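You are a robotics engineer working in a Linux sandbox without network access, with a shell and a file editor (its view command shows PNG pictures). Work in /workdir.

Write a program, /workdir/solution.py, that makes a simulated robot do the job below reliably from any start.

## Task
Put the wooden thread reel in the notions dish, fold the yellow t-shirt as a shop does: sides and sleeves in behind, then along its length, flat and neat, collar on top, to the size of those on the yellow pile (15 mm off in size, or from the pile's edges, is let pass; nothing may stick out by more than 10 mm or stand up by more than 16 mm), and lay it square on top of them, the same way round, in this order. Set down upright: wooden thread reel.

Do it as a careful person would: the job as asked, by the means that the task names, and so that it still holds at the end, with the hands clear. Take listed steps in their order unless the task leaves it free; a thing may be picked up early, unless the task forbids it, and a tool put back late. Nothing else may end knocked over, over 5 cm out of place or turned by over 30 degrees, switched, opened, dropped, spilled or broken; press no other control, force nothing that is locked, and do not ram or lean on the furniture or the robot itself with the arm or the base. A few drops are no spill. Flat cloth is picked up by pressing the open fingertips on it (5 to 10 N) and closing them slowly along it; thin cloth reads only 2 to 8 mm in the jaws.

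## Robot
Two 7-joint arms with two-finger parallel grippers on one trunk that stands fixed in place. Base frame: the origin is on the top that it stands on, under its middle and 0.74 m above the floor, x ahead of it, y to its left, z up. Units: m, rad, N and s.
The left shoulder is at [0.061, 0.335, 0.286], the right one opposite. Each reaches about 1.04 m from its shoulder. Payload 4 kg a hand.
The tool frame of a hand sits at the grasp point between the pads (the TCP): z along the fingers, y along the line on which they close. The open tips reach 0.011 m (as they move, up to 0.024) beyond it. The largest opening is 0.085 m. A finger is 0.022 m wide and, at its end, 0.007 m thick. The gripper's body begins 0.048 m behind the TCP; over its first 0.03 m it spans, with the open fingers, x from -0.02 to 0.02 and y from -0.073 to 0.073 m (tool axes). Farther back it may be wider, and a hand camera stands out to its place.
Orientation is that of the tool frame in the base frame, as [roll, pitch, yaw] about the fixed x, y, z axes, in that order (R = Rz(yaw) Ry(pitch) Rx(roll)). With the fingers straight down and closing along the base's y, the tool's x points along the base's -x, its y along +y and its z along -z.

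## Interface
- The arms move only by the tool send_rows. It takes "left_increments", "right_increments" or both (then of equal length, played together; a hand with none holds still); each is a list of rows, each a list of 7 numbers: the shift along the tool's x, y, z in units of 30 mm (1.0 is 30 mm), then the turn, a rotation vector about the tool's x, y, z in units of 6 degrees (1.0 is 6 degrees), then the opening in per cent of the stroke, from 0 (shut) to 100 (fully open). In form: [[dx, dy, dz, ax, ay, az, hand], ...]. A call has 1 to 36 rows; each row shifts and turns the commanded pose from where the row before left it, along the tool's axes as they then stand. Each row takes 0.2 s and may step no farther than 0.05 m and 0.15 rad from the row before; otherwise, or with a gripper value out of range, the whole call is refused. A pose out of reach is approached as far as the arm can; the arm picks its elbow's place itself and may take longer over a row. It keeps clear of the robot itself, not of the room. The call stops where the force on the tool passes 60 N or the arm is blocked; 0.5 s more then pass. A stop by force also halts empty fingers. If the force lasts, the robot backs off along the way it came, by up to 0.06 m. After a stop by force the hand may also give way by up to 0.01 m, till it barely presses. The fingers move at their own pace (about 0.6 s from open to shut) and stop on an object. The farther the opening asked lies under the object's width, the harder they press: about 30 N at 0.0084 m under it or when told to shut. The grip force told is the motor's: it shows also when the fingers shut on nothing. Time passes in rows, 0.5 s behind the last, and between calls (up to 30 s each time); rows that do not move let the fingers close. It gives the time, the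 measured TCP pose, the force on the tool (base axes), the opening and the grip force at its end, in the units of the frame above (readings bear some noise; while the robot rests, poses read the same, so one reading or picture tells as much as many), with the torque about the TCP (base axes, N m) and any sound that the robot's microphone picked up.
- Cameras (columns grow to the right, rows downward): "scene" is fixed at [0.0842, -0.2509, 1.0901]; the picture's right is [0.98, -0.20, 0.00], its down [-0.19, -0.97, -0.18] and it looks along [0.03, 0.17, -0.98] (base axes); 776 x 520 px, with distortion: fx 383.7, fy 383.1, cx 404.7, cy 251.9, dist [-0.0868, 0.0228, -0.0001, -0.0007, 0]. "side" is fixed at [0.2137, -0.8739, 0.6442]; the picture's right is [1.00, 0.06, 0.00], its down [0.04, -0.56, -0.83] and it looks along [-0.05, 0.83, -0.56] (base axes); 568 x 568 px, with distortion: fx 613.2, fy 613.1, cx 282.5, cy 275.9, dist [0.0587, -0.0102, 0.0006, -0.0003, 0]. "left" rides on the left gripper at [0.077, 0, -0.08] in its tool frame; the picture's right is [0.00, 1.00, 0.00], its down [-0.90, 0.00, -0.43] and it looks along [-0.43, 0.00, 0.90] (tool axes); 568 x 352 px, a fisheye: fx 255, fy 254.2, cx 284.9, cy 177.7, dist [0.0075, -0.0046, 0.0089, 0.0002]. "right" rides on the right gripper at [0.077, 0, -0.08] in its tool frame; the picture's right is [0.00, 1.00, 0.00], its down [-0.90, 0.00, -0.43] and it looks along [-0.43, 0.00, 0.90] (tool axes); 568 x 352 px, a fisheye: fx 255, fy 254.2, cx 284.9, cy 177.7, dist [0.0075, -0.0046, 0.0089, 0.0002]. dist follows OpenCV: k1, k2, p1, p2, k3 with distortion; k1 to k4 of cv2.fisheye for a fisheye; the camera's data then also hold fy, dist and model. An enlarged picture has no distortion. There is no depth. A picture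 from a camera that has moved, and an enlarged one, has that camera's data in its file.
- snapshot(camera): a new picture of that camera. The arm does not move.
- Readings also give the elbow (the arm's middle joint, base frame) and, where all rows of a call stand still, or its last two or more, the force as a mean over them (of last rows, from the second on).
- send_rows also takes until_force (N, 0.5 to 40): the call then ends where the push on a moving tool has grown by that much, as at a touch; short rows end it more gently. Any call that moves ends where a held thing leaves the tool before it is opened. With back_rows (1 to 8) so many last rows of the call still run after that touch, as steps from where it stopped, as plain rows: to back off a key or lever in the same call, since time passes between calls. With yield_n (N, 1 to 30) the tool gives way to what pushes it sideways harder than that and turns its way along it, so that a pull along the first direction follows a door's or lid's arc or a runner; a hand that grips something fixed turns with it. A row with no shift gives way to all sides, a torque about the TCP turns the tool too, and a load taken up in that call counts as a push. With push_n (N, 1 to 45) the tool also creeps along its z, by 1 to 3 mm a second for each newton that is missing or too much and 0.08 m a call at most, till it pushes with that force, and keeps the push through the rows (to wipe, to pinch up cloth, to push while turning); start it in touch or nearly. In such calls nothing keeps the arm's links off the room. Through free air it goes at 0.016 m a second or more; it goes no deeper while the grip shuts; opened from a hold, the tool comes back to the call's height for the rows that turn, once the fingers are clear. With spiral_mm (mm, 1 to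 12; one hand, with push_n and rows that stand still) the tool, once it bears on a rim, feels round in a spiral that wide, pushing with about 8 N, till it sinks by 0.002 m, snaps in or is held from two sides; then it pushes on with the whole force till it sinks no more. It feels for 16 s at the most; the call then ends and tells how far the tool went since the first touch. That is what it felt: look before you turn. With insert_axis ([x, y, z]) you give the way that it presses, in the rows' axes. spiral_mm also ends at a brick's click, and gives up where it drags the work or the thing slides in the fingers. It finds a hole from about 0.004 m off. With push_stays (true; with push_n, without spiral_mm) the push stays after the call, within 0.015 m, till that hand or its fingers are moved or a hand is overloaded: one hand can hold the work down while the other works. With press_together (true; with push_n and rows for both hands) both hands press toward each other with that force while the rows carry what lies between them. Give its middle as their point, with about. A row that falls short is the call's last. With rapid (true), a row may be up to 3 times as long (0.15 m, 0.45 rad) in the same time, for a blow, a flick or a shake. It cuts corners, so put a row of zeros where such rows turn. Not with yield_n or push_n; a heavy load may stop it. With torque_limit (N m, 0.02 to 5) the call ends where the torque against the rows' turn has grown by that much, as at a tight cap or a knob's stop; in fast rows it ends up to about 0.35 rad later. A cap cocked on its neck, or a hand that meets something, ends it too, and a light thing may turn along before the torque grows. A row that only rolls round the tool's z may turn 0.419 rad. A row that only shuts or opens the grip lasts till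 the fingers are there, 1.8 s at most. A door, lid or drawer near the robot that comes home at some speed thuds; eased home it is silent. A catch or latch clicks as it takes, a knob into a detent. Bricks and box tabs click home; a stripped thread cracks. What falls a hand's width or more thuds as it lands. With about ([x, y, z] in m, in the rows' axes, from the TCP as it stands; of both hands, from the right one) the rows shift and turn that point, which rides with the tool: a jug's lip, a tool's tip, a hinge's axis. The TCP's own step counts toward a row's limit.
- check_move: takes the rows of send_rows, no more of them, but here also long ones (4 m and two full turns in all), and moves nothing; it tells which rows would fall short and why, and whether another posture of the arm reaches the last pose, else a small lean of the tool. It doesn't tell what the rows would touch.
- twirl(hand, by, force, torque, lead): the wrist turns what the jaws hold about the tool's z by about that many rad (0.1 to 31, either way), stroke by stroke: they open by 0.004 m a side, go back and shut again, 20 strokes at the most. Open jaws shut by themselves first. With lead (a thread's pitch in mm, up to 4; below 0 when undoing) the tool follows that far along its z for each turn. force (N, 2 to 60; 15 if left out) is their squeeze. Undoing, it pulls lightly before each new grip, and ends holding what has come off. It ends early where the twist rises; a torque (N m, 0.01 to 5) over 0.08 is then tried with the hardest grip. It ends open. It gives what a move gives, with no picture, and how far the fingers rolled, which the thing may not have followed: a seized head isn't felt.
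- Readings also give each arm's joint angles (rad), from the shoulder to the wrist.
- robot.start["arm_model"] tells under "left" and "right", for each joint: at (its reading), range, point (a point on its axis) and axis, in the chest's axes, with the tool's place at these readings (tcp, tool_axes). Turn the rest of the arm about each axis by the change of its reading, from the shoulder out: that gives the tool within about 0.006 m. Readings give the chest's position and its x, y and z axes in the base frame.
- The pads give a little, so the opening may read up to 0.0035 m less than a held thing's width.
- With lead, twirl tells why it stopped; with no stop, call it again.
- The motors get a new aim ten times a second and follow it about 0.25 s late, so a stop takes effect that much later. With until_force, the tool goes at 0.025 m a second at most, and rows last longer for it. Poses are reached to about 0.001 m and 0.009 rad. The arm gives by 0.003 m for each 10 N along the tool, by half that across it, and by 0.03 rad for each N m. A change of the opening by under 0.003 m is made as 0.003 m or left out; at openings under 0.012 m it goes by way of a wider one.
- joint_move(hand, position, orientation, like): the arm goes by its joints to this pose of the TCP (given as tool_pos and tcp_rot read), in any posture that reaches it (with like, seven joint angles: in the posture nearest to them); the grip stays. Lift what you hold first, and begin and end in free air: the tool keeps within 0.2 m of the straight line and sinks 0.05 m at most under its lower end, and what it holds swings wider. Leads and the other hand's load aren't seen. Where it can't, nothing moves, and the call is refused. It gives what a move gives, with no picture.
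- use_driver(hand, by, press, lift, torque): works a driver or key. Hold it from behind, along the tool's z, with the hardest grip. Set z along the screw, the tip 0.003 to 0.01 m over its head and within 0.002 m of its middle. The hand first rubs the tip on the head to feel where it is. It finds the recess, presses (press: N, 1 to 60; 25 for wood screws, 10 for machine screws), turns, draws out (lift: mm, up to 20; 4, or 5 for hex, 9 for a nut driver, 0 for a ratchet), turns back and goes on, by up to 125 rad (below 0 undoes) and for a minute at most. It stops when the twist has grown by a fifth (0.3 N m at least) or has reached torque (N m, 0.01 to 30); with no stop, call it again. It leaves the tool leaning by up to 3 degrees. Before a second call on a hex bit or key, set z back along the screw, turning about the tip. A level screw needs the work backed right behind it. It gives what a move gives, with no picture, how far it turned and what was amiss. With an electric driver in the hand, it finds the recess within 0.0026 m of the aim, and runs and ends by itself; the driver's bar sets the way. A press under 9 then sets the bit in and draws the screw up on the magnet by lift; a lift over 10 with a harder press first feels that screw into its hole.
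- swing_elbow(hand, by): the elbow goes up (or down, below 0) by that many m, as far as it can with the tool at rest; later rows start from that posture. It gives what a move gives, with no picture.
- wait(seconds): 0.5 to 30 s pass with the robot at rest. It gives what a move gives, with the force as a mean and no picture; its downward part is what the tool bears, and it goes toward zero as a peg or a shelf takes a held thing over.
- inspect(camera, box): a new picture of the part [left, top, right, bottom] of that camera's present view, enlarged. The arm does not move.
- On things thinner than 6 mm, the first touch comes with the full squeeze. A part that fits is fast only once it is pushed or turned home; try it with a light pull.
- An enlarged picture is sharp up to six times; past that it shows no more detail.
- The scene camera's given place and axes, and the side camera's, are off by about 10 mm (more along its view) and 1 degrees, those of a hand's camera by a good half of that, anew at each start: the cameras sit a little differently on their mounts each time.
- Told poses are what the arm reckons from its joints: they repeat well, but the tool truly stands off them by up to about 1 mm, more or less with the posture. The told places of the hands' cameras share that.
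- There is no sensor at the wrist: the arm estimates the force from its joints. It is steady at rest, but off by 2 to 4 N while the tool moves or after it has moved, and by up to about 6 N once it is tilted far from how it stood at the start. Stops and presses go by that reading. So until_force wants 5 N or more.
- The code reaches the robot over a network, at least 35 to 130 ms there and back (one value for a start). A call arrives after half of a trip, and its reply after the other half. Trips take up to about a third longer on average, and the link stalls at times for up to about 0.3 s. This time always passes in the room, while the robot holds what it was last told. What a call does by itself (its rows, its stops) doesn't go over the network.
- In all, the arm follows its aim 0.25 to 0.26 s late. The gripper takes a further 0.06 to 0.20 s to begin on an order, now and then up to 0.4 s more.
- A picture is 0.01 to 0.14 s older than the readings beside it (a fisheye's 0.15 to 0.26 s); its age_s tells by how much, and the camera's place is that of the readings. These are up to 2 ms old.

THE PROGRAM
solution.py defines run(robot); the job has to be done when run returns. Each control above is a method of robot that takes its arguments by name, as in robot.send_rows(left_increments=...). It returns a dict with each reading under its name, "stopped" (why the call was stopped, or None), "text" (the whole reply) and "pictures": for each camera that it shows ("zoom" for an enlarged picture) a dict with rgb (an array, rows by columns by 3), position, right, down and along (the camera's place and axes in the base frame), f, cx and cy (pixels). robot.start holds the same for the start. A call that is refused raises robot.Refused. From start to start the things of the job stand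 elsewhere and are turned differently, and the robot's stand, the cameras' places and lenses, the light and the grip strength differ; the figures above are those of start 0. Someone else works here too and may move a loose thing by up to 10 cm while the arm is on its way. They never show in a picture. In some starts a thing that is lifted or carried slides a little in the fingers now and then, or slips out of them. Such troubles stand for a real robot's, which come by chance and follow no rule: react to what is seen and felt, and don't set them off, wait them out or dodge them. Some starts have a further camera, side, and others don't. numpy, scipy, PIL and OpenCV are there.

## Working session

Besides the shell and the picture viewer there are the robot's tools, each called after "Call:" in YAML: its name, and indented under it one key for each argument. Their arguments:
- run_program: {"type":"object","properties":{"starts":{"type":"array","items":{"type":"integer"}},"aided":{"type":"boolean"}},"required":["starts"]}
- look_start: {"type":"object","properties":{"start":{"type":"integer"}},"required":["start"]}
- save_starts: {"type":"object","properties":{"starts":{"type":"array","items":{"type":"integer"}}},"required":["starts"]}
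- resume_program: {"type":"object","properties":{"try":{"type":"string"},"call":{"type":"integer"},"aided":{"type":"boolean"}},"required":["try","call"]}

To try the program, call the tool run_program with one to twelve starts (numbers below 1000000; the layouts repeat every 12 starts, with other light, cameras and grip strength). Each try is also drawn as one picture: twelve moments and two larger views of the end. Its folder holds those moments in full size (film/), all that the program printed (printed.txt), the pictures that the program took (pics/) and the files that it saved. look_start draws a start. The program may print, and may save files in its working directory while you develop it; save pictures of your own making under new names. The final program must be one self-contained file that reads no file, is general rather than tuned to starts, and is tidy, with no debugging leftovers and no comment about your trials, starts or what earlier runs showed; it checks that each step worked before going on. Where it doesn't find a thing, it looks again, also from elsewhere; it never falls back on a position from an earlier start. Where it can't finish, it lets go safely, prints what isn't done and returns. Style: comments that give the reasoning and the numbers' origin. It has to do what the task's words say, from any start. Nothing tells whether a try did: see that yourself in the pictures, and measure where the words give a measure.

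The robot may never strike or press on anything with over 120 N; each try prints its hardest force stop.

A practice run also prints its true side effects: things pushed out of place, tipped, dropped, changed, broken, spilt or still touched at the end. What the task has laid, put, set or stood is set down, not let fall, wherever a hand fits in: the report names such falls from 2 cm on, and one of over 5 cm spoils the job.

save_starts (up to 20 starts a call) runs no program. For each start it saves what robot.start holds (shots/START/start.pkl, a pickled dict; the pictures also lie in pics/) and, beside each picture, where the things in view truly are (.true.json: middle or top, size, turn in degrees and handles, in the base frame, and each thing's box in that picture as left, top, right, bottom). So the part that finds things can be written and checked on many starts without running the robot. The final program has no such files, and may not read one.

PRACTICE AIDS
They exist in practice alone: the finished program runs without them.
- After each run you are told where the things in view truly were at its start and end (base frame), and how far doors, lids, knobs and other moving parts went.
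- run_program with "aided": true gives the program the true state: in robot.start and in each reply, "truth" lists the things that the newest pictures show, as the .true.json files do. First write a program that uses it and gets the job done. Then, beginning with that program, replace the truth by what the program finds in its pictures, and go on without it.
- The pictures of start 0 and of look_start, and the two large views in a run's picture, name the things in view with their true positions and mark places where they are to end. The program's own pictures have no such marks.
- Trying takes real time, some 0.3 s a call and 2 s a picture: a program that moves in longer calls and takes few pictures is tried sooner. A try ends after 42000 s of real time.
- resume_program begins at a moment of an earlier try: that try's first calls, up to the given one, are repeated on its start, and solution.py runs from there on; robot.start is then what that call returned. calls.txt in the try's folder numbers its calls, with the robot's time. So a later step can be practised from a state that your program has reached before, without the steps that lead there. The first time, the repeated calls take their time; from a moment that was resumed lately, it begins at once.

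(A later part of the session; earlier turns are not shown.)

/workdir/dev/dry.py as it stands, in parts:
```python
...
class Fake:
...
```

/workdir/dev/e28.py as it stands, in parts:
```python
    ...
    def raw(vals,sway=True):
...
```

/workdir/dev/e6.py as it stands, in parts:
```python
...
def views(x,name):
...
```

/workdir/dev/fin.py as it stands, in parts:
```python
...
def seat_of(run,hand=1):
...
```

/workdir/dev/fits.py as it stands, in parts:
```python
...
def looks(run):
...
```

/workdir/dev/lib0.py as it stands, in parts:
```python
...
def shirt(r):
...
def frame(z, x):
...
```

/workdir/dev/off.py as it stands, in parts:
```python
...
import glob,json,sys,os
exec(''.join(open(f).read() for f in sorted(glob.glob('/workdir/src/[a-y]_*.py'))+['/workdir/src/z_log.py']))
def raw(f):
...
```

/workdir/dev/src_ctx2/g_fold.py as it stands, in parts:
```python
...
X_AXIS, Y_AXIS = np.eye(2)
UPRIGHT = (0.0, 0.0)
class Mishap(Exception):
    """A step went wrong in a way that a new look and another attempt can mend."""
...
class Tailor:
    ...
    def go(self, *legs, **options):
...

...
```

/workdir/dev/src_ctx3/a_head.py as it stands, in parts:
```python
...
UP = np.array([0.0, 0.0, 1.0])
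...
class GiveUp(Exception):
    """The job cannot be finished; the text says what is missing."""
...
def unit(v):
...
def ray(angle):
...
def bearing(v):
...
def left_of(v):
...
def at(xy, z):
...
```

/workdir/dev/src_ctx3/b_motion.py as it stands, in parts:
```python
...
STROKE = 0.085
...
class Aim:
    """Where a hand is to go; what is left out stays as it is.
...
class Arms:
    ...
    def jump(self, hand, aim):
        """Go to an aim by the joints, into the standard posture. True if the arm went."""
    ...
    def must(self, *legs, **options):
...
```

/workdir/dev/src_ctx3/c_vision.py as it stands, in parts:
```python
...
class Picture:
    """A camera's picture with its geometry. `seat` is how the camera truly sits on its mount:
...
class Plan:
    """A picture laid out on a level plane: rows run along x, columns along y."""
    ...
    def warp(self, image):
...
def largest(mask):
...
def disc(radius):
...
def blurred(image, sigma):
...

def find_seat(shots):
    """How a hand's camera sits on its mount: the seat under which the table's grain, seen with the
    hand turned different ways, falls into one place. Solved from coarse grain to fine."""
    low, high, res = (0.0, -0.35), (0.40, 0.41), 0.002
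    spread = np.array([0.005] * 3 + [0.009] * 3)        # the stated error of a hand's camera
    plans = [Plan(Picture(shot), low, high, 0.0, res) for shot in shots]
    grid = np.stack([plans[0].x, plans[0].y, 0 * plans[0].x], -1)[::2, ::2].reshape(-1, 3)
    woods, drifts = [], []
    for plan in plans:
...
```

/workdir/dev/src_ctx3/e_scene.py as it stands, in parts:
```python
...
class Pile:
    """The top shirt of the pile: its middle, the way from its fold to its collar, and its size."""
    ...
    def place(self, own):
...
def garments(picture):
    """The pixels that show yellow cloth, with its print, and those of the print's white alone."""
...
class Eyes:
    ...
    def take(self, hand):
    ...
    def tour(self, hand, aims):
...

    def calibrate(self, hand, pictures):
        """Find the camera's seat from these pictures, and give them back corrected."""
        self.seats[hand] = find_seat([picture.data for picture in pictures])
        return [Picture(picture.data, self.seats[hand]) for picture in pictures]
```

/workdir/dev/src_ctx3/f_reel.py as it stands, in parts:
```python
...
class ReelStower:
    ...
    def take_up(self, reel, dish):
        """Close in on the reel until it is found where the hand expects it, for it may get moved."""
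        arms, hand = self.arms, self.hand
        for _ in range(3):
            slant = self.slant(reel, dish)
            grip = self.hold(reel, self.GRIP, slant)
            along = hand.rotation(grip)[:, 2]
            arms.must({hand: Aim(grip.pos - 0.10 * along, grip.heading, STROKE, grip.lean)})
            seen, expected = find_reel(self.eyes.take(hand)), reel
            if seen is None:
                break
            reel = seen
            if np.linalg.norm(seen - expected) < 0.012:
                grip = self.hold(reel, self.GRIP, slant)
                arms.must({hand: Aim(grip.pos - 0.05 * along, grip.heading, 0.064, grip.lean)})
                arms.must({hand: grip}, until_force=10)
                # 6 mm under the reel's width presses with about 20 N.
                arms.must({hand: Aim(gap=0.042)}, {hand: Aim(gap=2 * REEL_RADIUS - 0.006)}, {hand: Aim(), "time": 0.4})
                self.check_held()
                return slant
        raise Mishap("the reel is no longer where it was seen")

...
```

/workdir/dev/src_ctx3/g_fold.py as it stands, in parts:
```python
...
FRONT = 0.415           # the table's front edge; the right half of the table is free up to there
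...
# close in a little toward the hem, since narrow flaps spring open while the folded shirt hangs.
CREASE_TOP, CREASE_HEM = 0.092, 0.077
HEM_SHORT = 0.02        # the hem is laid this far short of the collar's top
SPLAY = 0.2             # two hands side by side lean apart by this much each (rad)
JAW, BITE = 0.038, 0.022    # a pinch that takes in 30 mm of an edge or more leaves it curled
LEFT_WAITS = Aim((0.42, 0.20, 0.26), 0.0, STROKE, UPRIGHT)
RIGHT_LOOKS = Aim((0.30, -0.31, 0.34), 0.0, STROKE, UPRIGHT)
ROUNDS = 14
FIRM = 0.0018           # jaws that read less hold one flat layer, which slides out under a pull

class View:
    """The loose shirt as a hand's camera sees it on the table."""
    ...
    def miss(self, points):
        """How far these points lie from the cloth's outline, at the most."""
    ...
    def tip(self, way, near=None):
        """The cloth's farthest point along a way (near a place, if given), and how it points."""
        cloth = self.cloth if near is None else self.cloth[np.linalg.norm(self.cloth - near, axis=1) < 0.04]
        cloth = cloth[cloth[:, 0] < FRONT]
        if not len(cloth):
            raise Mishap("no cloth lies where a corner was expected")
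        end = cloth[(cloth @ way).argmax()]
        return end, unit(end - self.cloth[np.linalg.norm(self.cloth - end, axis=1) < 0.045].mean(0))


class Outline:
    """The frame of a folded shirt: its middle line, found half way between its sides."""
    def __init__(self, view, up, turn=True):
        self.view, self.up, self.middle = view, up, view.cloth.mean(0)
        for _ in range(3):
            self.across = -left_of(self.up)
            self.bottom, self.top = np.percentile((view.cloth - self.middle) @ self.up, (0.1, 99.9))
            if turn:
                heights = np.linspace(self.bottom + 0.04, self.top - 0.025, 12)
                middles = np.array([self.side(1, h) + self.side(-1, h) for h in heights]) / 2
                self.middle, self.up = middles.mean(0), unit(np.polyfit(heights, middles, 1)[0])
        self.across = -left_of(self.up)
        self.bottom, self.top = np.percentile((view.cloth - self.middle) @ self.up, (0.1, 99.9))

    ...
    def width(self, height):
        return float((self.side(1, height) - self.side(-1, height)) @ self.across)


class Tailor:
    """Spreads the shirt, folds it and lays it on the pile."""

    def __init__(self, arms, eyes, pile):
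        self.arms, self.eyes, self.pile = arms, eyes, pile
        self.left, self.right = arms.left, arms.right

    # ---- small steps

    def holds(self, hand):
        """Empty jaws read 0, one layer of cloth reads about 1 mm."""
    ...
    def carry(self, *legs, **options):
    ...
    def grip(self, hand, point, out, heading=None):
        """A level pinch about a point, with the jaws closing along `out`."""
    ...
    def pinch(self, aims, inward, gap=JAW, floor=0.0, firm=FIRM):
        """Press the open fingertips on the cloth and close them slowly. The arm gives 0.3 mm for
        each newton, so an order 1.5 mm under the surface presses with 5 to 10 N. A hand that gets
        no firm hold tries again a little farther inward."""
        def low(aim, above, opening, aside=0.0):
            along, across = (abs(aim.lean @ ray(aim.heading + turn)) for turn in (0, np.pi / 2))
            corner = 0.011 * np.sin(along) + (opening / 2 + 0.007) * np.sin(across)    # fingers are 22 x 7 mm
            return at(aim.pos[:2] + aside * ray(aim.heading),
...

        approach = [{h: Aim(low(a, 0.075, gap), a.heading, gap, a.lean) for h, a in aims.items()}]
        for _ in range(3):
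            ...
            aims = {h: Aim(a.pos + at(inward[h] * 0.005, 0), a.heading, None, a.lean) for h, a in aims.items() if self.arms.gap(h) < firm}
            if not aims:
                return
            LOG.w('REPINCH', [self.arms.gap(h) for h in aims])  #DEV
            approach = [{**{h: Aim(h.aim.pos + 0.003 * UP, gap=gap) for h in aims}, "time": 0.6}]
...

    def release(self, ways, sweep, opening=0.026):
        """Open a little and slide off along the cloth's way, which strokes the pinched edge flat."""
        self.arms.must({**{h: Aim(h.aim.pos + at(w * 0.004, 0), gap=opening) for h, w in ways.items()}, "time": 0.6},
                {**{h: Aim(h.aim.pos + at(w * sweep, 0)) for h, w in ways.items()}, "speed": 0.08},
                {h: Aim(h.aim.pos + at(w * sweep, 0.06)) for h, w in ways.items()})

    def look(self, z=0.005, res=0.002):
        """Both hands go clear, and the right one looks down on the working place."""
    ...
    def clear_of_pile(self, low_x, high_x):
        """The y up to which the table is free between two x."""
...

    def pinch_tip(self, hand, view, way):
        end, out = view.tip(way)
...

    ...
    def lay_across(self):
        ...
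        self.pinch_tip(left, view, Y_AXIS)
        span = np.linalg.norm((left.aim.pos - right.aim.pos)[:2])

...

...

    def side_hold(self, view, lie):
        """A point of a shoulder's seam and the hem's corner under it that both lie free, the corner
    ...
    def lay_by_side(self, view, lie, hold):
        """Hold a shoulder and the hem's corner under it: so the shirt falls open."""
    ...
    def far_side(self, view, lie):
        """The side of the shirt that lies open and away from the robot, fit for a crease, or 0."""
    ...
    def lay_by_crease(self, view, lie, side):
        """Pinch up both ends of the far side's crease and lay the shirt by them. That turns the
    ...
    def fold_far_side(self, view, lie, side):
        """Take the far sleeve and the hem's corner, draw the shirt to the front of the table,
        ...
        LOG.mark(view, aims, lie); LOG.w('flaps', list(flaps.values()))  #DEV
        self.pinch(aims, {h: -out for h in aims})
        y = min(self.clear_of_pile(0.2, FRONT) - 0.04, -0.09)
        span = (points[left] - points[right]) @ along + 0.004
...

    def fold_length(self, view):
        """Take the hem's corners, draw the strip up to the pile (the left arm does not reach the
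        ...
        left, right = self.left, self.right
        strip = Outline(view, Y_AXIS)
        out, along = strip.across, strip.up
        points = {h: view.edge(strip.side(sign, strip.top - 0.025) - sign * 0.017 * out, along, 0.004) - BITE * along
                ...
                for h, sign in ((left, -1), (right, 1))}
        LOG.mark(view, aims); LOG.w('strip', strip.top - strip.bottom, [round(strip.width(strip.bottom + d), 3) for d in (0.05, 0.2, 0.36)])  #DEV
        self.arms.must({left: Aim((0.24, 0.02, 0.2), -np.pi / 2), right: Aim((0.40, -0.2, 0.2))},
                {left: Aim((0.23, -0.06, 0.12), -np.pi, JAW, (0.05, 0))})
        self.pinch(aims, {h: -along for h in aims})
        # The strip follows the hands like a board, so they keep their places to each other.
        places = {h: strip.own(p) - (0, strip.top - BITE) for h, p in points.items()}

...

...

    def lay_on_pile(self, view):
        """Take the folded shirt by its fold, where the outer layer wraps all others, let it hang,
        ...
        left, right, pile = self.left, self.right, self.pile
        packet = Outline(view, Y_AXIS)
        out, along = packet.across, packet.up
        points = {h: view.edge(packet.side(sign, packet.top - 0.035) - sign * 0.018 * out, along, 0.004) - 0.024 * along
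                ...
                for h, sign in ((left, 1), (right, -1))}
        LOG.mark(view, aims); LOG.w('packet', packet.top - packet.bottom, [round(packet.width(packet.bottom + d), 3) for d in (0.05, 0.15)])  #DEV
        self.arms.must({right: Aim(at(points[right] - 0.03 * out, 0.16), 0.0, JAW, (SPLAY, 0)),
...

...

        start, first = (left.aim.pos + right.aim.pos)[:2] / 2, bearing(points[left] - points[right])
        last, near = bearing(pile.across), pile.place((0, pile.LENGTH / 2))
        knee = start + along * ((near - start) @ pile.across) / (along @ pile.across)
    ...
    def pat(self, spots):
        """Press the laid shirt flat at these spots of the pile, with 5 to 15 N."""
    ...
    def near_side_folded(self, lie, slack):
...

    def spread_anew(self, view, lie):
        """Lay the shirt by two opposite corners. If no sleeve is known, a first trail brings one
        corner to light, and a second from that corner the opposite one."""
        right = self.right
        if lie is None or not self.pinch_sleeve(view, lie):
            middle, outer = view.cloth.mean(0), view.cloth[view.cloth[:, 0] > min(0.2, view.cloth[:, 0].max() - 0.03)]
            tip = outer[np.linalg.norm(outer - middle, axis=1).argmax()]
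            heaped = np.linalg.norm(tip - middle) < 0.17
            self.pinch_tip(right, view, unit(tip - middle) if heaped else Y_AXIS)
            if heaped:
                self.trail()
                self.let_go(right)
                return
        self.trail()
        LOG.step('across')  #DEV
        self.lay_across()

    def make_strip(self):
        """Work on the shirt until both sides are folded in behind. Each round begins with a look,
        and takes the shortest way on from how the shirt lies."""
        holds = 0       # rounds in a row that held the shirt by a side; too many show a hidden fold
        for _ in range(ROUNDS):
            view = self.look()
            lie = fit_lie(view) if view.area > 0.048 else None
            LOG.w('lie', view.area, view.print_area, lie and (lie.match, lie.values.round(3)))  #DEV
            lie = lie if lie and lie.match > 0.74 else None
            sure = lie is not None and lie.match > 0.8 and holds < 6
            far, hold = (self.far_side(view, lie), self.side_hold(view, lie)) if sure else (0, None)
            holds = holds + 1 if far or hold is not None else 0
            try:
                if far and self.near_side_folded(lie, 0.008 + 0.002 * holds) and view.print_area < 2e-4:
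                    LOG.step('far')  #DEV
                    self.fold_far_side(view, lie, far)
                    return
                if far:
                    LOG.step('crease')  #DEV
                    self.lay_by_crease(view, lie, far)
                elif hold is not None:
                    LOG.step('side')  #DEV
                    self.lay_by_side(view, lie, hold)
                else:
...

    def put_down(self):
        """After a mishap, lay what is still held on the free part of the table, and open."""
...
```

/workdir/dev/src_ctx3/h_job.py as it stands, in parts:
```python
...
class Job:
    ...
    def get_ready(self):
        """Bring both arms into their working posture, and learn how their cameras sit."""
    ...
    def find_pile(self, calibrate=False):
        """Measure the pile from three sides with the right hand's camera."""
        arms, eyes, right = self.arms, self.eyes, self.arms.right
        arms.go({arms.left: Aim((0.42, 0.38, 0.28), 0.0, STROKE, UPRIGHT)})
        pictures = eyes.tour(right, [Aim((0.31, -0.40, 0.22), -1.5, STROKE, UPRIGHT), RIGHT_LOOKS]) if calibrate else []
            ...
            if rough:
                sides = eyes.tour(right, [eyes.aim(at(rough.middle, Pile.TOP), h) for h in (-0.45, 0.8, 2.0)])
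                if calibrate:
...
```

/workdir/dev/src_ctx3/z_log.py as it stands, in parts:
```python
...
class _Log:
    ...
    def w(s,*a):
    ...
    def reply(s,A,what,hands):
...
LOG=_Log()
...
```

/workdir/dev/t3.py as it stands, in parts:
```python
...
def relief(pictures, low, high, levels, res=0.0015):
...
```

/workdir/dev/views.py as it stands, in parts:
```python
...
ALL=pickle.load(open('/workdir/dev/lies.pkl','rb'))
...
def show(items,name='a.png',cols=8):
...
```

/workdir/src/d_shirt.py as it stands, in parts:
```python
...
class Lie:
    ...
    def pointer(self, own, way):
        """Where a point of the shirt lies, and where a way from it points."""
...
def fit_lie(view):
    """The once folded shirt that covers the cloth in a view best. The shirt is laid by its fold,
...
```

```bash
cd /workdir; python3 - <<'E'
p='/workdir/src/g_fold.py'; s=open(p).read()
def rep(a,b,n=1):
    global s
    assert s.count(a)>=1,a
    s=s.replace(a,b) if n==0 else s.replace(a,b,n)
def cut(a,b,new):
    global s
    i=s.index(a); j=s.index(b,i); s=s[:i]+new+s[j:]
rep("CREASE_TOP, CREASE_HEM = 0.092, 0.077","CREASE_TOP, CREASE_HEM = 0.086, 0.077")
rep("HEM_SHORT = 0.02  ","HEM_SHORT = 0.004 ")
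rep("ROUNDS = 14\n","ROUNDS = 60\n")
rep('''        end = cloth[(cloth @ way).argmax()]
        return end, unit(end - self.cloth[np.linalg.norm(self.cloth - end, axis=1) < 0.045].mean(0))
''','''        return self.pointing(cloth[(cloth @ way).argmax()])

    def pointing(self, end):
        return end, unit(end - self.cloth[np.linalg.norm(self.cloth - end, axis=1) < 0.045].mean(0))
''')
rep('''        self.left, self.right = arms.left, arms.right

''','''        self.left, self.right = arms.left, arms.right
        self.held = []      # the places where the cloth was last held
        self.rounds = 0

''')
rep('''        approach = [{h: Aim(low(a, 0.075, gap)''','''        hands, self.held = list(aims), [a.pos[:2] for a in aims.values()]
        approach = [{h: Aim(low(a, 0.075, gap)''')
rep('''            if not aims:
                return
''','''            if not aims:
                return self.tighten(hands)
''')
rep('''    def release(self, ways''','''    def tighten(self, hands):
        """Thick cloth gives way after the first touch and leaves the grip slack, and under 7 N it
        slides out. An order just under the cloth's width, and a new one to shut, take that up."""
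        for order in (0.0034, 0.0034, 0.001):
            slack = [h for h in hands if self.arms.reply[h.name + "_grasp_force"] < 10 and self.arms.gap(h) > 0.004]
            if slack:
                was = [(self.arms.gap(h), self.arms.reply[h.name + "_grasp_force"]) for h in slack]  #DEV
                self.arms.must(*[{h: Aim(h.aim.pos + at(aside * ray(h.aim.heading), 0), gap=gap) for h in slack}
                                 for gap, aside in ((order, 0.0013), (order, 0), (0, -0.0013), (0, 0))])
                LOG.w('TIGHT', order, was, [(self.arms.gap(h), self.arms.reply[h.name + "_grasp_force"]) for h in slack])  #DEV

    def release(self, ways''')
rep('''which strokes the pinched edge flat."""
        self.arms.must({**{h: Aim(h.aim.pos + at(w * 0.004, 0), gap=opening) for h, w in ways.items()}, "time": 0.6},
                {**{h: Aim(h.aim.pos + at(w * sweep, 0)) for h, w in ways.items()}, "speed": 0.08},
                {h: Aim(h.aim.pos + at(w * sweep, 0.06)) for h, w in ways.items()})
''','''which strokes the pinched edge flat."""
        self.held = [h.aim.pos[:2] for h in ways]
        self.arms.must({**{h: Aim(h.aim.pos + at(w * 0.004, 0), gap=opening) for h, w in ways.items()}, "time": 0.6},
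                       {**{h: Aim(h.aim.pos + at(w * sweep, 0)) for h, w in ways.items()}, "speed": 0.08},
                       {h: Aim(h.aim.pos + at(w * sweep, 0.06)) for h, w in ways.items()})
''')
cut('    def pinch_tip(self','        span = np.linalg.norm((left.aim.pos - right.aim.pos)[:2])','''    def outermost(self, view):
        """The tip that lies farthest from where the cloth was last held. Offsets along x count half
        as much again, which finds a corner of a blunt end: held by its middle line, the shirt
        would close like a book."""
        cloth = view.cloth[(view.cloth[:, 0] < FRONT) & (np.linalg.norm(view.cloth - self.right.shoulder[:2], axis=1) > 0.14)]
        if not len(cloth):
            raise Mishap("no cloth lies within reach")
        held = self.held or [cloth.mean(0)]
        along, off = unit(held[-1] - held[0]), cloth - held[0]
        off -= np.clip(off @ along, 0, (held[-1] - held[0]) @ along)[:, None] * along
        return view.pointing(cloth[np.linalg.norm(off * (1.5, 1), axis=1).argmax()])

    def hem_corner(self, view, lie):
        """A corner of the hem that shows as a tip of the outline, or None."""
        for side in sorted((1, -1), key=lambda s: view.miss(lie.place([(0.137 * s, -0.39)]))):
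            corner, out = lie.pointer((0.137 * side, -0.39), (0.7 * side, -0.7))
            if view.miss(corner) < 0.05 and corner[0] < FRONT:
                end, out = view.tip(out, view.outline[np.linalg.norm(view.outline - corner, axis=1).argmin()])
                if ((view.cloth - end) @ out).max() < 0.01:
                    return end, out
        return None

    def pinch_tips(self, view, tips):
        aims = {h: self.grip(h, end - 0.016 * out, left_of(out)) for h, (end, out) in tips.items()}
        LOG.mark(view, aims, LOG.lie)  #DEV
        self.pinch(aims, {h: -out for h, (_, out) in tips.items()}, 0.045)

    def trail(self, start=-0.05, end=TABLE_END):
        """Let the shirt hang from the right hand and draw it out along the table, faster than the
        hand sinks. Its lowest point ends farthest from the hand: a corner of the hem or a sleeve."""
        right, way = self.right, np.sign(end - start)
        self.carry({right: Aim(at(right.aim.pos, max(right.aim.pos[2], 0.12)))},
                   {right: Aim((0.31, start + 0.11 * way, 0.42), 0.0, None, UPRIGHT)}, {right: Aim((0.31, start, 0.52))},
                   {right: Aim(), "time": 0.4})
        self.carry({right: Aim((0.31, start + 0.17 * way, 0.42))}, {right: Aim((0.31, end, 0.06))})
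        self.held = [right.aim.pos[:2]]

    def let_go(self, hand):
        self.held = [hand.aim.pos[:2]]
        self.arms.go({hand: Aim(hand.aim.pos - 0.04 * UP)}, {hand: Aim(gap=0.04), "time": 0.4},
                     {hand: Aim(hand.aim.pos + 0.03 * UP, gap=0.06), "time": 0.4})

    def lay_from_tip(self, view, tip):
        """Trail the shirt from a tip, take the far end with the left hand, and lay it across."""
        left = self.left
        self.pinch_tips(view, {self.right: tip})
        self.trail()
        LOG.step('across')  #DEV
        self.arms.must({left: Aim((0.31, -0.14, 0.28), 0.0, STROKE, UPRIGHT)})
        view = View(self.eyes.take(left), self.pile)
        LOG.view(view)  #DEV
        self.pinch_tips(view, {left: self.outermost(view)})
        self.lay_across()

    def lay_from_hem(self, view, tip):
        """Trail the shirt the other way, so that this tip, taken for a corner of the hem, passes to
        the left hand. The far end is then the opposite shoulder or sleeve."""
        right = self.right
        self.pinch_tips(view, {right: tip})
        self.trail(TABLE_END, min(self.clear_of_pile(0.22, FRONT) - 0.05, -0.08))
        self.let_go(right)
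        LOG.step('across')  #DEV
        view = self.look()
        self.pinch_tips(view, {self.left: view.tip(Y_AXIS), right: self.outermost(view)})
        self.lay_across()

    def lay_across(self):
        """Held by two opposite corners, the shirt hangs in two flat halves, and is laid so, folded
        along its diagonal. A light pull measures the span and draws out tangles."""
        left, right = self.left, self.right
''')
rep('''LEFT_WAITS = ''','''TABLE_END = -0.64       # a trail ends here, 0.03 m short of the table's right end
LEFT_WAITS = ''')
rep("        self.pinch(aims, {h: -out for h in aims})\n        y = min(self.clear_of_pile(0.2","        self.pinch(aims, {h: -out for h in aims}, firm=0.001)\n        y = min(self.clear_of_pile(0.2")
rep("        self.pinch(aims, {h: -along for h in aims})\n        # The strip","        self.pinch(aims, {h: -along for h in aims}, firm=0.001)\n        # The strip")
rep('''    def fold_length(self, view):''','''    def fold_length(self):''')
rep('''        strip = Outline(view, Y_AXIS)
''','''        view = self.look(0.008, 0.001)
        strip = Outline(view, Y_AXIS)
        strip.check((0.36, 0.40), (0.145, 0.19))
''')
rep('''    def lay_on_pile(self, view):''','''    def lay_on_pile(self):''')
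rep('''        packet = Outline(view, Y_AXIS)
''','''        view = self.look(0.015, 0.001)
        packet = Outline(view, Y_AXIS)
        packet.check((0.175, 0.215), (0.155, 0.195))
''')
rep("; LOG.w('strip', strip.top - strip.bottom, [round(strip.width(strip.bottom + d), 3) for d in (0.05, 0.2, 0.36)])","")
rep("; LOG.w('packet', packet.top - packet.bottom, [round(packet.width(packet.bottom + d), 3) for d in (0.05, 0.15)])","")
rep('''        return float((self.side(1, height) - self.side(-1, height)) @ self.across)
''','''        return float((self.side(1, height) - self.side(-1, height)) @ self.across)

    def check(self, lengths, widths):
        """It has to lie face down and along the table, at the size that it should have by now."""
        found = [self.width(h) for h in np.linspace(self.bottom + 0.045, self.top - 0.025, 10)]
        LOG.w('size', round(self.top - self.bottom, 3), np.round(found, 3), self.view.print_area, round(np.degrees(bearing(self.up))))  #DEV
        if not (lengths[0] < self.top - self.bottom < lengths[1] and widths[0] < min(found) and max(found) < widths[1]
                and self.view.print_area < 2e-4 and self.up[1] > 0.9):
            raise Mishap("a fold has not come out to size")
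''')
rep('''        self.view, self.up, self.middle = view, up, view.cloth.mean(0)
''','''        if view.area < 0.003:
            raise Mishap("the shirt is not where it was folded")
        self.view, self.up, self.middle = view, up, view.cloth.mean(0)
''')
rep("pile.place((0, pile.LENGTH / 2))","pile.place((-0.004, pile.LENGTH / 2 - 0.002))")
cut('    def spread_anew','    def put_down','''    def spread_anew(self, view, lie):
        """Lay the shirt by a corner of the hem in the left hand and the opposite sleeve in the right."""
        left, right = self.left, self.right
        if lie and lie.up[0] < -0.85:       # it lies by both sleeves, so both places lie open
            LOG.step('diagonal')  #DEV
            corner = lie.place([(0.137 * np.sign(lie.across[1]), -0.39)])[0]
            self.pinch_tips(view, {left: view.tip(unit(left_of(-lie.up) - lie.up), corner), right: view.tip(-Y_AXIS)})
            return self.lay_across()
        corner = lie and self.hem_corner(view, lie)
        if np.linalg.norm(view.cloth - view.cloth.mean(0), axis=1).max() < 0.165:      # a heap: draw it out first
            LOG.step('heap')  #DEV
            self.pinch_tips(view, {right: self.outermost(view)})
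            self.trail()
            self.let_go(right)
        elif corner or len(self.held) == 2:     # what hung lowest between two hands is mostly a corner of the hem
            LOG.step('Vknown' if corner else 'vapex')  #DEV
            self.lay_from_hem(view, corner or self.outermost(view))
        else:
            LOG.step('trail')  #DEV
            self.lay_from_tip(view, self.outermost(view))

    def make_strip(self):
        """Work on the shirt until both sides are folded in behind. Each round begins with a look,
        and takes the shortest way on from how the shirt lies."""
        holds = 0       # rounds in a row that held the shirt by a side; too many show a hidden fold
        while self.rounds < ROUNDS:
            self.rounds += 1
            LOG.limit(self)  #DEV
            view = self.find_shirt()
            lie = fit_lie(view) if view.area > 0.048 else None
            LOG.w('lie', view.area, view.print_area, lie and (lie.match, lie.values.round(3))); LOG.lie = lie  #DEV
            lie = lie if lie and lie.match > 0.83 else None
            far, hold = (self.far_side(view, lie), self.side_hold(view, lie)) if lie and holds < 7 else (0, None)
            holds = holds + 1 if far or hold is not None else 0
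            try:
                if far and self.near_side_folded(lie, 0.008 + 0.001 * holds) and view.print_area < 2e-4:
                    LOG.step('far')  #DEV
                    return self.fold_far_side(view, lie, far)
                if far:
                    LOG.step('crease')  #DEV
                    self.lay_by_crease(view, lie, far)
                elif hold is not None:
                    LOG.step('side')  #DEV
                    self.lay_by_side(view, lie, hold)
                else:
                    self.spread_anew(view, lie)
            except Mishap as mishap:
                LOG.step(f'MISHAP {mishap}')  #DEV
                holds += 2
                self.put_down()
        raise GiveUp("the shirt could not be folded")

    def find_shirt(self):
        """A view of the shirt on the table. If there is none, it may have fallen on the pile."""
        for vantage in ((0.30, -0.55, 0.36), (0.30, -0.05, 0.38), None):
            view = self.look()
            if view.area < 0.004 and vantage:
                view = View(self.eyes.tour(self.right, [Aim(vantage)])[0], self.pile)
                if view.area < 0.004 and self.survey().median > Pile.TOP + 0.006:
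                    self.take_off()
            if view.area > 0.004:
                return view
        raise GiveUp("the shirt was not found on the table")

    # ---- on the pile

    def survey(self):
        self.arms.go({self.left: LEFT_ASIDE})
        return Stack(self.eyes.circle(self.right, self.pile), self.pile)

    def flatten(self):
        """Pat the sides, where the creases spring up, and then what still stands high. True if the
        shirt then lies as it should."""
        self.arms.must({self.left: LEFT_ASIDE})
        LOG.survey(self, 'laid')  #DEV
        spots = [(u, v) for v in (0.05, 0.01, -0.03, -0.065) for u in (-0.06, 0.06)]
        for _ in range(3):
            self.pat(spots)
            stack = self.survey()
            LOG.stack(self, stack)  #DEV
            spots = stack.peaks(Pile.TOP + 0.027)
            if not spots:
                break
        return stack.neat()

    def take_off(self):
        """Draw the shirt off the pile by a shoulder and lay it out on the table again."""
        right, pile = self.right, self.pile
        aim = self.grip(right, pile.place((-0.055, 0.06)), pile.across)
        try:
            self.arms.must({right: Aim(at(aim.pos, 0.2))})
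            self.pinch({right: aim}, {right: unit(pile.middle - aim.pos[:2])}, 0.045, pile.TOP + 0.002)
            self.carry({right: Aim(at(aim.pos, 0.3))})
            self.trail()
        except Mishap:
            return self.put_down()
        self.let_go(right)

''')
rep('''RIGHT_LOOKS = ''','''LEFT_ASIDE = Aim((0.42, 0.38, 0.28), 0.0, STROKE, UPRIGHT)       # leaves the room over the pile free
RIGHT_LOOKS = ''')
rep('''class Tailor:''','''class Stack:
    """The shirt as it lies on the pile, from pictures of several sides, in the pile's frame."""

    def __init__(self, pictures, pile):
        low, high, res = pile.middle - 0.19, pile.middle + 0.19, 0.0015
        plans = [Plan(picture, low, high, Pile.TOP + 0.01, res) for picture in pictures]
        own = pile.own(np.dstack([plans[0].x, plans[0].y]))
        masks = [[plan.warp(m.astype(np.uint8) * 255) > 127 for m in garments(plan.picture)] for plan in plans]
        # What is cloth in all pictures at the level of the shirt's edges gives its outline.
        cloth = own[largest(np.all([yellow for yellow, _ in masks], 0))]
        half = np.array([Pile.WIDTH, Pile.LENGTH]) / 2
        self.overhang = np.concatenate([np.percentile(s * cloth, 99.9, 0) - half for s in (1, -1)]) if len(cloth) else np.ones(4)
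        white = own[largest(np.all([white for _, white in masks], 0) & (np.abs(own) < half).all(-1))]
        self.print = white.mean(0) if len(white) * res ** 2 > 5e-4 else None
        heights, sure = relief(pictures, low, high, np.arange(0.03, 0.105, 0.003), res)
        sure &= (np.abs(own) < half - 0.008).all(-1) & ~np.any([white for _, white in masks], 0)
        self.places, self.heights = own[sure], cv2.medianBlur(heights.astype(np.float32), 5)[sure]
        self.median, self.top = np.percentile(self.heights, (50, 99.7)) if sure.any() else (0.0, 1.0)

    def peaks(self, level):
        """Up to four spots that stand over a level, drawn in so that both fingertips land on the shirt."""
        spots, left = [], self.heights > level
        while left.sum() > 30 and len(spots) < 4:
            peak = self.places[left][self.heights[left].argmax()]
            spots.append(np.clip(peak, (-0.06, -0.078), (0.06, 0.078)))
            left &= np.linalg.norm(self.places - peak, axis=1) > 0.035
        return spots

    def neat(self):
        return (self.print is not None and np.abs(self.print - (0.002, -0.036)).max() < 0.025
                and self.overhang.max() < 0.02 and self.top < Pile.TOP + 0.036)


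class Tailor:''')
open(p,'w').write(s)

p='/workdir/src/c_vision.py'; s=open(p).read()
rep('''def find_seat(''','''def relief(pictures, low, high, levels, res):
    """The heights of what lies in several pictures: for each place, the level at which their
    grain agrees best. Also where it agrees well enough to be believed."""
    costs = []
    for z in levels:
        grains = []
        for picture in pictures:
            light = np.log(Plan(picture, low, high, z, res).rgb[..., :2].mean(2) + 5)
            grain = blurred(light, 0.8) - blurred(light, 3)
            grains.append(grain / np.sqrt(blurred(grain ** 2, 3) + 0.004 ** 2))
        costs.append(blurred(np.var(grains, 0), 4))
    best = np.clip(np.argmin(costs, 0), 1, len(levels) - 2)
    below, least, above = (np.take_along_axis(np.array(costs), (best + d)[None], 0)[0] for d in (-1, 0, 1))
    between = np.clip((below - above) / (2 * (below + above - 2 * least) + 1e-9), -1, 1)
    return levels[best] + between * (levels[1] - levels[0]), least < 0.6 * np.median(costs, 0)


def find_seat(''')
open(p,'w').write(s)

p='/workdir/src/e_scene.py'; s=open(p).read()
rep('''    def calibrate(self''','''    def circle(self, hand, pile):
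        """Pictures of the pile from three sides."""
        return self.tour(hand, [self.aim(at(pile.middle, Pile.TOP), heading) for heading in (-0.45, 0.8, 2.0)])

    def calibrate(self''')
open(p,'w').write(s)

p='/workdir/src/f_reel.py'; s=open(p).read()
rep("arms.must({hand: grip}, until_force=10)","arms.must({hand: grip}, until_force=15)")
open(p,'w').write(s)

p='/workdir/src/h_job.py'; s=open(p).read()
rep("arms.go({arms.left: Aim((0.42, 0.38, 0.28), 0.0, STROKE, UPRIGHT)})","arms.go({arms.left: LEFT_ASIDE, right: RIGHT_LOOKS})")
rep("sides = eyes.tour(right, [eyes.aim(at(rough.middle, Pile.TOP), h) for h in (-0.45, 0.8, 2.0)])","sides = eyes.circle(right, rough)")
s+='''
    def do_shirt(self):
        """Fold the shirt and lay it on the pile; what does not come out right is begun anew."""
        tailor = self.tailor
        while True:
            try:
                tailor.make_strip()
                LOG.step('length')  #DEV
                tailor.fold_length()
                self.find_pile()        # it may have been moved meanwhile
                LOG.step('pile')  #DEV
                tailor.lay_on_pile()
                if tailor.flatten():
                    return
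                LOG.step('OFF')  #DEV
                tailor.take_off()
            except Mishap as mishap:
                LOG.step(f'MISHAP {mishap}')  #DEV
                tailor.put_down()

    def run(self):
        to_do = ["put the reel in the dish", "fold the shirt and lay it on the pile"]
        try:
            self.get_ready()
            self.stower.run()
            to_do.pop(0)
            self.find_pile(calibrate=True)
            self.do_shirt()
            to_do = ["keep the reel standing in the dish"]
            self.arms.go({self.arms.right: RIGHT_LOOKS})
            self.stower.run()
        except (GiveUp, Mishap, self.arms.robot.Refused) as reason:
            print(f"Not done: {'; '.join(to_do)} ({reason}).")
            self.tailor.put_down()
        self.arms.go({self.arms.left: LEFT_WAITS, self.arms.right: RIGHT_LOOKS})


def run(robot):
    Job(robot).run()
'''
open(p,'w').write(s)

p='/workdir/src/z_log.py'; s=open(p).read()
s+='''
LOG.lie=None; LOG.until=800
def _limit(T):
    if T.arms.reply['clock']>LOG.until: raise GiveUp('time')
def _stack(T,S,tag='pats'):
    t=LOG.t; pile=T.pile; mm=lambda p:(pile.own(np.array(p[:2]))*1000).round().astype(int).tolist()
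    LOG.w('N',tag,'over',(S.overhang*1000).round(),'print',S.print is not None and (S.print*1000).round(),'med/top',round(S.median,4),round(S.top,4),len(S.heights),'peaks',np.round(S.peaks(Pile.TOP+0.027),3).tolist())
    if t: LOG.w('N  true',[mm(p) for p in t['own_corners']+[t['neck']]],t['top_z'],[mm(p) for p in t['corners']]); LOG.w('FULL',t)
LOG.limit,LOG.stack,LOG.survey=_limit,_stack,lambda T,tag:_stack(T,T.survey(),tag)
'''
open(p,'w').write(s)
E
cat > dev/e29.py <<'E'
def run(robot):
    Job(robot).run()
    LOG.w('STEP END'); print(''.join(s[0] for s in LOG.steps))
E
dev/build.sh dev/e29.py; cat dev/dry2.py; cat > dev/t4.py <<'E'
exec(open('/workdir/dev/fin.py').read().split("if __name__=='__main__':\n  ims")[0])
for run in ('031_start19','031_start20','031_start22'):
    L=list(looks(run)); seat=seat_of(run); pile=L[0][1]
    S=Stack([Picture(raw(g[0]),seat) for g in L[-3:]],pile)
    print((S.overhang*1000).round(),S.print.round(3),S.median,S.top,len(S.heights),S.peaks(0.068),S.neat())
    S=Stack([Picture(raw(g[0]),seat) for g in L if 'right' in g[0]][2:5],pile) if 0 else None
E
python3 dev/t4.py
```

```text
built
"""Calls each cloth step once against the fake robot with recorded pictures."""
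exec(open('/workdir/dev/fits.py').read().split("if __name__")[0])
import tempfile,collections
sys.path.insert(0,'/workdir/dev'); from dry import Fake
Fake.check_move=lambda s,**k:{'text':'every row is in reach'}
os.chdir(tempfile.mkdtemp())
def job(f,pile):
    r=Fake(); r.pic=raw(f); J=Job(r); J.arms.jump(J.arms.left,LEFT_WAITS); J.arms.jump(J.arms.right,RIGHT_LOOKS); J.tailor.pile=pile; return J
import itertools
globals()['ROUNDS']=1
for r in sorted(glob.glob(f'/workdir/runs/{sys.argv[1]}_*')):
    run=r.split('/')[-1]; out=[]
    for f,pile,t,op in looks(run):
        p=pic(f)
        if 'right' not in f or np.linalg.norm(p.place-(0.377,-0.31,0.44))>0.02: continue
        J=job(f,pile); LOG.steps=[]
        try: J.tailor.make_strip()
        except GiveUp: pass
        out.append(f.split('/')[-1][:3]+':'+','.join(s[:14] for s in LOG.steps if s!='across'))
    print(run,*out)
L=[x for x in looks('022_start11') if 'right' in x[0] and np.linalg.norm(pic(x[0]).place-(0.377,-0.31,0.44))<0.02]
for x,fn in ((L[-2],'fold_length'),(L[-1],'lay_on_pile')):
    J=job(x[0],x[1]); T=J.tailor
    try: getattr(T,fn)(T.look(0.01,0.001)); print(fn,'ok')
    except Mishap as e: print(fn,e)
T.pat([(0.06,0.05),(-0.06,0.05)]); T.put_down(); print(os.getcwd())
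[ 8. -2. -6. 14.] [-0.001 -0.036] 0.057396743446588516 0.07659341841936107 11401 [array([-0.06 ,  0.078]), array([ 0.06 , -0.078])] True
[13. -8.  2.  6.] [ 0.003 -0.033] 0.05881505087018013 0.07046645134687424 11773 [array([-0.06     , -0.0396647]), array([-0.06 , -0.078]), array([-0.06     , -0.0071036]), array([ 0.06 , -0.078])] True
[15. -7.  3.  2.] [-0.    -0.034] 0.05977573245763779 0.06882297623157502 11888 [array([-0.06      ,  0.06952401]), array([ 0.06 , -0.078])] True
```

```bash
cd /workdir; python3 - <<'E'
p='/workdir/src/c_vision.py'; s=open(p).read()
s=s.replace('''    return levels[best] + between * (levels[1] - levels[0]), least < 0.6 * np.median(costs, 0)
''','''    heights = (levels[best] + between * (levels[1] - levels[0])).astype(np.float32)
    sure = least < 0.45 * np.median(costs, 0)
    # A false height stands alone, or at a step; cloth rises smoothly.
    smooth = cv2.morphologyEx(heights, cv2.MORPH_GRADIENT, disc(2)) < 0.007
    return heights, cv2.morphologyEx((sure & smooth).astype(np.uint8), cv2.MORPH_OPEN, disc(4)) > 0
''')
open(p,'w').write(s)
p='/workdir/src/g_fold.py'; s=open(p).read()
s=s.replace("cv2.medianBlur(heights.astype(np.float32), 5)[sure]","heights[sure]").replace("(0.002, -0.036)","(0.0, -0.038)")
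open(p,'w').write(s)
E
cat > dev/t4.py <<'E'
exec(open('/workdir/dev/fin.py').read().split("if __name__=='__main__':\n  ims")[0])
for run in ('031_start19','031_start20','031_start22'):
    L=list(looks(run)); seat=seat_of(run); pile=L[0][1]
    for grp in (L[-11:-7],L[-3:],[g for g in L if 'right' in g[0]][3:6]):
        S=Stack([Picture(raw(g[0]),seat) for g in grp],pile)
        print((S.overhang*1000).round(),S.print is not None and S.print.round(3),round(S.median,4),round(S.top,4),len(S.heights),np.round(S.peaks(0.068),3).tolist(),S.neat())
E
python3 dev/t4.py; cat dev/dry.py | head -40; cat > dev/dry3.py <<'E'
"""Decisions on all recorded looks, against the fake robot."""
exec(open('/workdir/dev/views.py').read())
import tempfile
sys.path.insert(0,'/workdir/dev'); from dry import Fake
Fake.check_move=lambda s,**k:{'text':'every row is in reach'}
os.chdir(tempfile.mkdtemp()); globals()['ROUNDS']=1; out=[]; it=[]
for i,o in enumerate(ALL):
    if o['kind']!='look' or o['before'][:4] not in sys.argv[1].split(',') or not o['run'].startswith('031'): continue
    r=Fake(); r.pic=raw(o['f']); J=Job(r); J.arms.jump(J.arms.left,LEFT_WAITS); J.arms.jump(J.arms.right,RIGHT_LOOKS); J.tailor.pile=Pile(*o['pile']); LOG.steps=[]
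    J.tailor.held=[np.array([0.16,-0.13]),np.array([0.1,-0.53])] if o['before'][:4]=='acro' else [np.array([0.31,-0.64])] if o['before'][:4]=='trai' else []
    marks=[]; LOG.mark=lambda v,aims,lie=None: marks.append((v,[a.pos for a in aims.values()],lie))
    try: J.tailor.make_strip()
    except GiveUp: pass
    if LOG.steps[0]!='diagonal' or len(out)%5==0: it.append((i,marks[0][0],marks[0][2],marks[0][1],LOG.steps[0]))
    out.append(f'{i}:'+','.join(s[:24] for s in LOG.steps if s!='across'))
print(*out)
for x in it: pass
_W=(0,0,255); show(it,cols=9)
E
python3 dev/dry3.py acro,trai
```

```text
[ 6.  1. -5.  8.] [ 0.    -0.034] 0.0659 0.0817 10252 [[-0.06, -0.052], [-0.06, -0.019], [0.06, -0.025], [0.045, -0.069]] False
[ 8. -2. -6. 14.] [-0.001 -0.036] 0.0575 0.0692 10500 [[0.06, -0.078]] True
[-16. -26. -27. -14.] [ 0.006 -0.061] 0.032 0.0798 6754 [[-0.058, 0.078]] False
[ 9. -8.  2.  0.] [ 0.004 -0.032] 0.0691 0.0833 10304 [[-0.06, -0.022], [-0.06, 0.014], [0.051, -0.022], [-0.06, -0.056]] False
[13. -8.  2.  6.] [ 0.003 -0.033] 0.0585 0.0705 10661 [[-0.06, -0.043], [-0.06, -0.009], [-0.06, -0.078], [0.06, -0.078]] True
[-13. -24. -22. -15.] [ 0.005 -0.059] 0.0347 0.0395 10715 [] True
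[ 16. -13.   1.  -0.] [ 0.002 -0.032] 0.066 0.0776 9986 [[-0.06, -0.018], [-0.06, 0.017], [0.06, -0.02], [-0.06, -0.053]] False
[15. -7.  3.  2.] [-0.    -0.034] 0.0599 0.0684 11262 [[0.06, -0.078]] True
[ -4. -23. -25. -22.] [ 0.007 -0.057] 0.0362 0.041 11261 [] True
"""Dry run of solution.py against a fake robot: ideal motion, fixed pictures. Catches coding errors and row limits."""
import sys,pickle,numpy as np,os,importlib.util,json,tempfile
sys.path.insert(0,'/workdir/dev')
from cam import load
from scipy.spatial.transform import Rotation as Rot
class Fake:
    class Refused(Exception): pass
    def __init__(s,start=0,pic='/workdir/runs/004_start0/pics/006_left'):
        s.start=pickle.load(open(f'/workdir/shots/{start}/start.pkl','rb')); s.r=dict(s.start); s.pic=load(pic)
        s.start['truth']=s.r['truth']=json.load(open(f'/workdir/shots/{start}/pics/000_scene.true.json'))['things']
    def send_rows(s,left_increments=None,right_increments=None,**k):
        s.r=dict(s.r)
        for h,rows in (('left',left_increments),('right',right_increments)):
            if not rows: continue
            json.dumps(rows); assert len(rows)<=36
            p=np.array(s.r[h+'_tool_pos']); R=Rot.from_euler('xyz',s.r[h+'_tcp_rot'])
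            for r in rows:
                r=np.array(r); assert np.linalg.norm(r[:3])*0.03<=(0.15 if k.get('rapid') else 0.05) and np.linalg.norm(r[3:6])*np.radians(6)<=0.15 and 0<=r[6]<=100,r
                p=p+R.apply(r[:3]*0.03); R=R*Rot.from_rotvec(r[3:6]*np.radians(6))
            s.r[h+'_tool_pos']=p.tolist(); s.r[h+'_tcp_rot']=R.as_euler('xyz').tolist(); s.r[h+'_finger_gap']=max(r[6]*0.00085,0.004); n=len(rows)
        s.r['clock']+=n*0.2+0.6; return s.r
    def joint_move(s,hand,position,orientation,like):
        json.dumps([position,orientation,like]); s.r=dict(s.r); s.r[hand+'_tool_pos']=position; s.r[hand+'_tcp_rot']=orientation; s.r[hand+'_joint angles']=like; return s.r
    def snapshot(s,camera): return {**s.r,'pictures':{camera:s.pic}}
    def inspect(s,camera,box): return {**s.r,'pictures':{'zoom':s.pic}}
    def wait(s,seconds): return s.r
if __name__=='__main__':
    spec=importlib.util.spec_from_file_location('sol','/workdir/solution.py'); m=importlib.util.module_from_spec(spec); spec.loader.exec_module(m)
    os.chdir(tempfile.mkdtemp()); m.run(Fake(*([0,sys.argv[1]] if len(sys.argv)>1 else []))); os.system("grep '^\\[' log.txt | cut -c1-80")
122:trail 124:vapex 125:trail 127:vapex 129:vapex 133:side 135:Vknown 137:vapex 138:trail 140:diagonal 142:diagonal 144:diagonal 149:trail 151:vapex 161:trail 163:vapex 164:trail 166:diagonal 168:Vknown 172:vapex 174:vapex 175:trail 177:vapex 178:trail 180:vapex 181:trail 186:trail 188:side 190:trail 192:Vknown 194:diagonal 196:diagonal 198:diagonal 200:diagonal 203:diagonal 205:diagonal 207:side 211:trail 213:side 221:trail 223:vapex 224:trail 226:vapex 227:trail 230:trail 232:vapex 233:trail 235:side 242:trail 244:diagonal 248:vapex 250:Vknown 252:diagonal 255:vapex 256:trail 258:Vknown 260:diagonal 262:diagonal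 264:diagonal 269:trail 271:vapex 273:vapex 276:side 283:trail 285:vapex 287:Vknown 289:diagonal 291:side 300:trail 302:vapex 303:trail 305:vapex 306:trail 308:vapex 309:trail 311:vapex 313:Vknown 315:vapex 317:Vknown 319:diagonal 321:diagonal 326:trail 328:side 335:trail 337:vapex 338:trail 340:diagonal 342:diagonal 344:diagonal 346:diagonal 348:diagonal 350:diagonal 352:diagonal 354:diagonal 356:diagonal 358:diagonal
```

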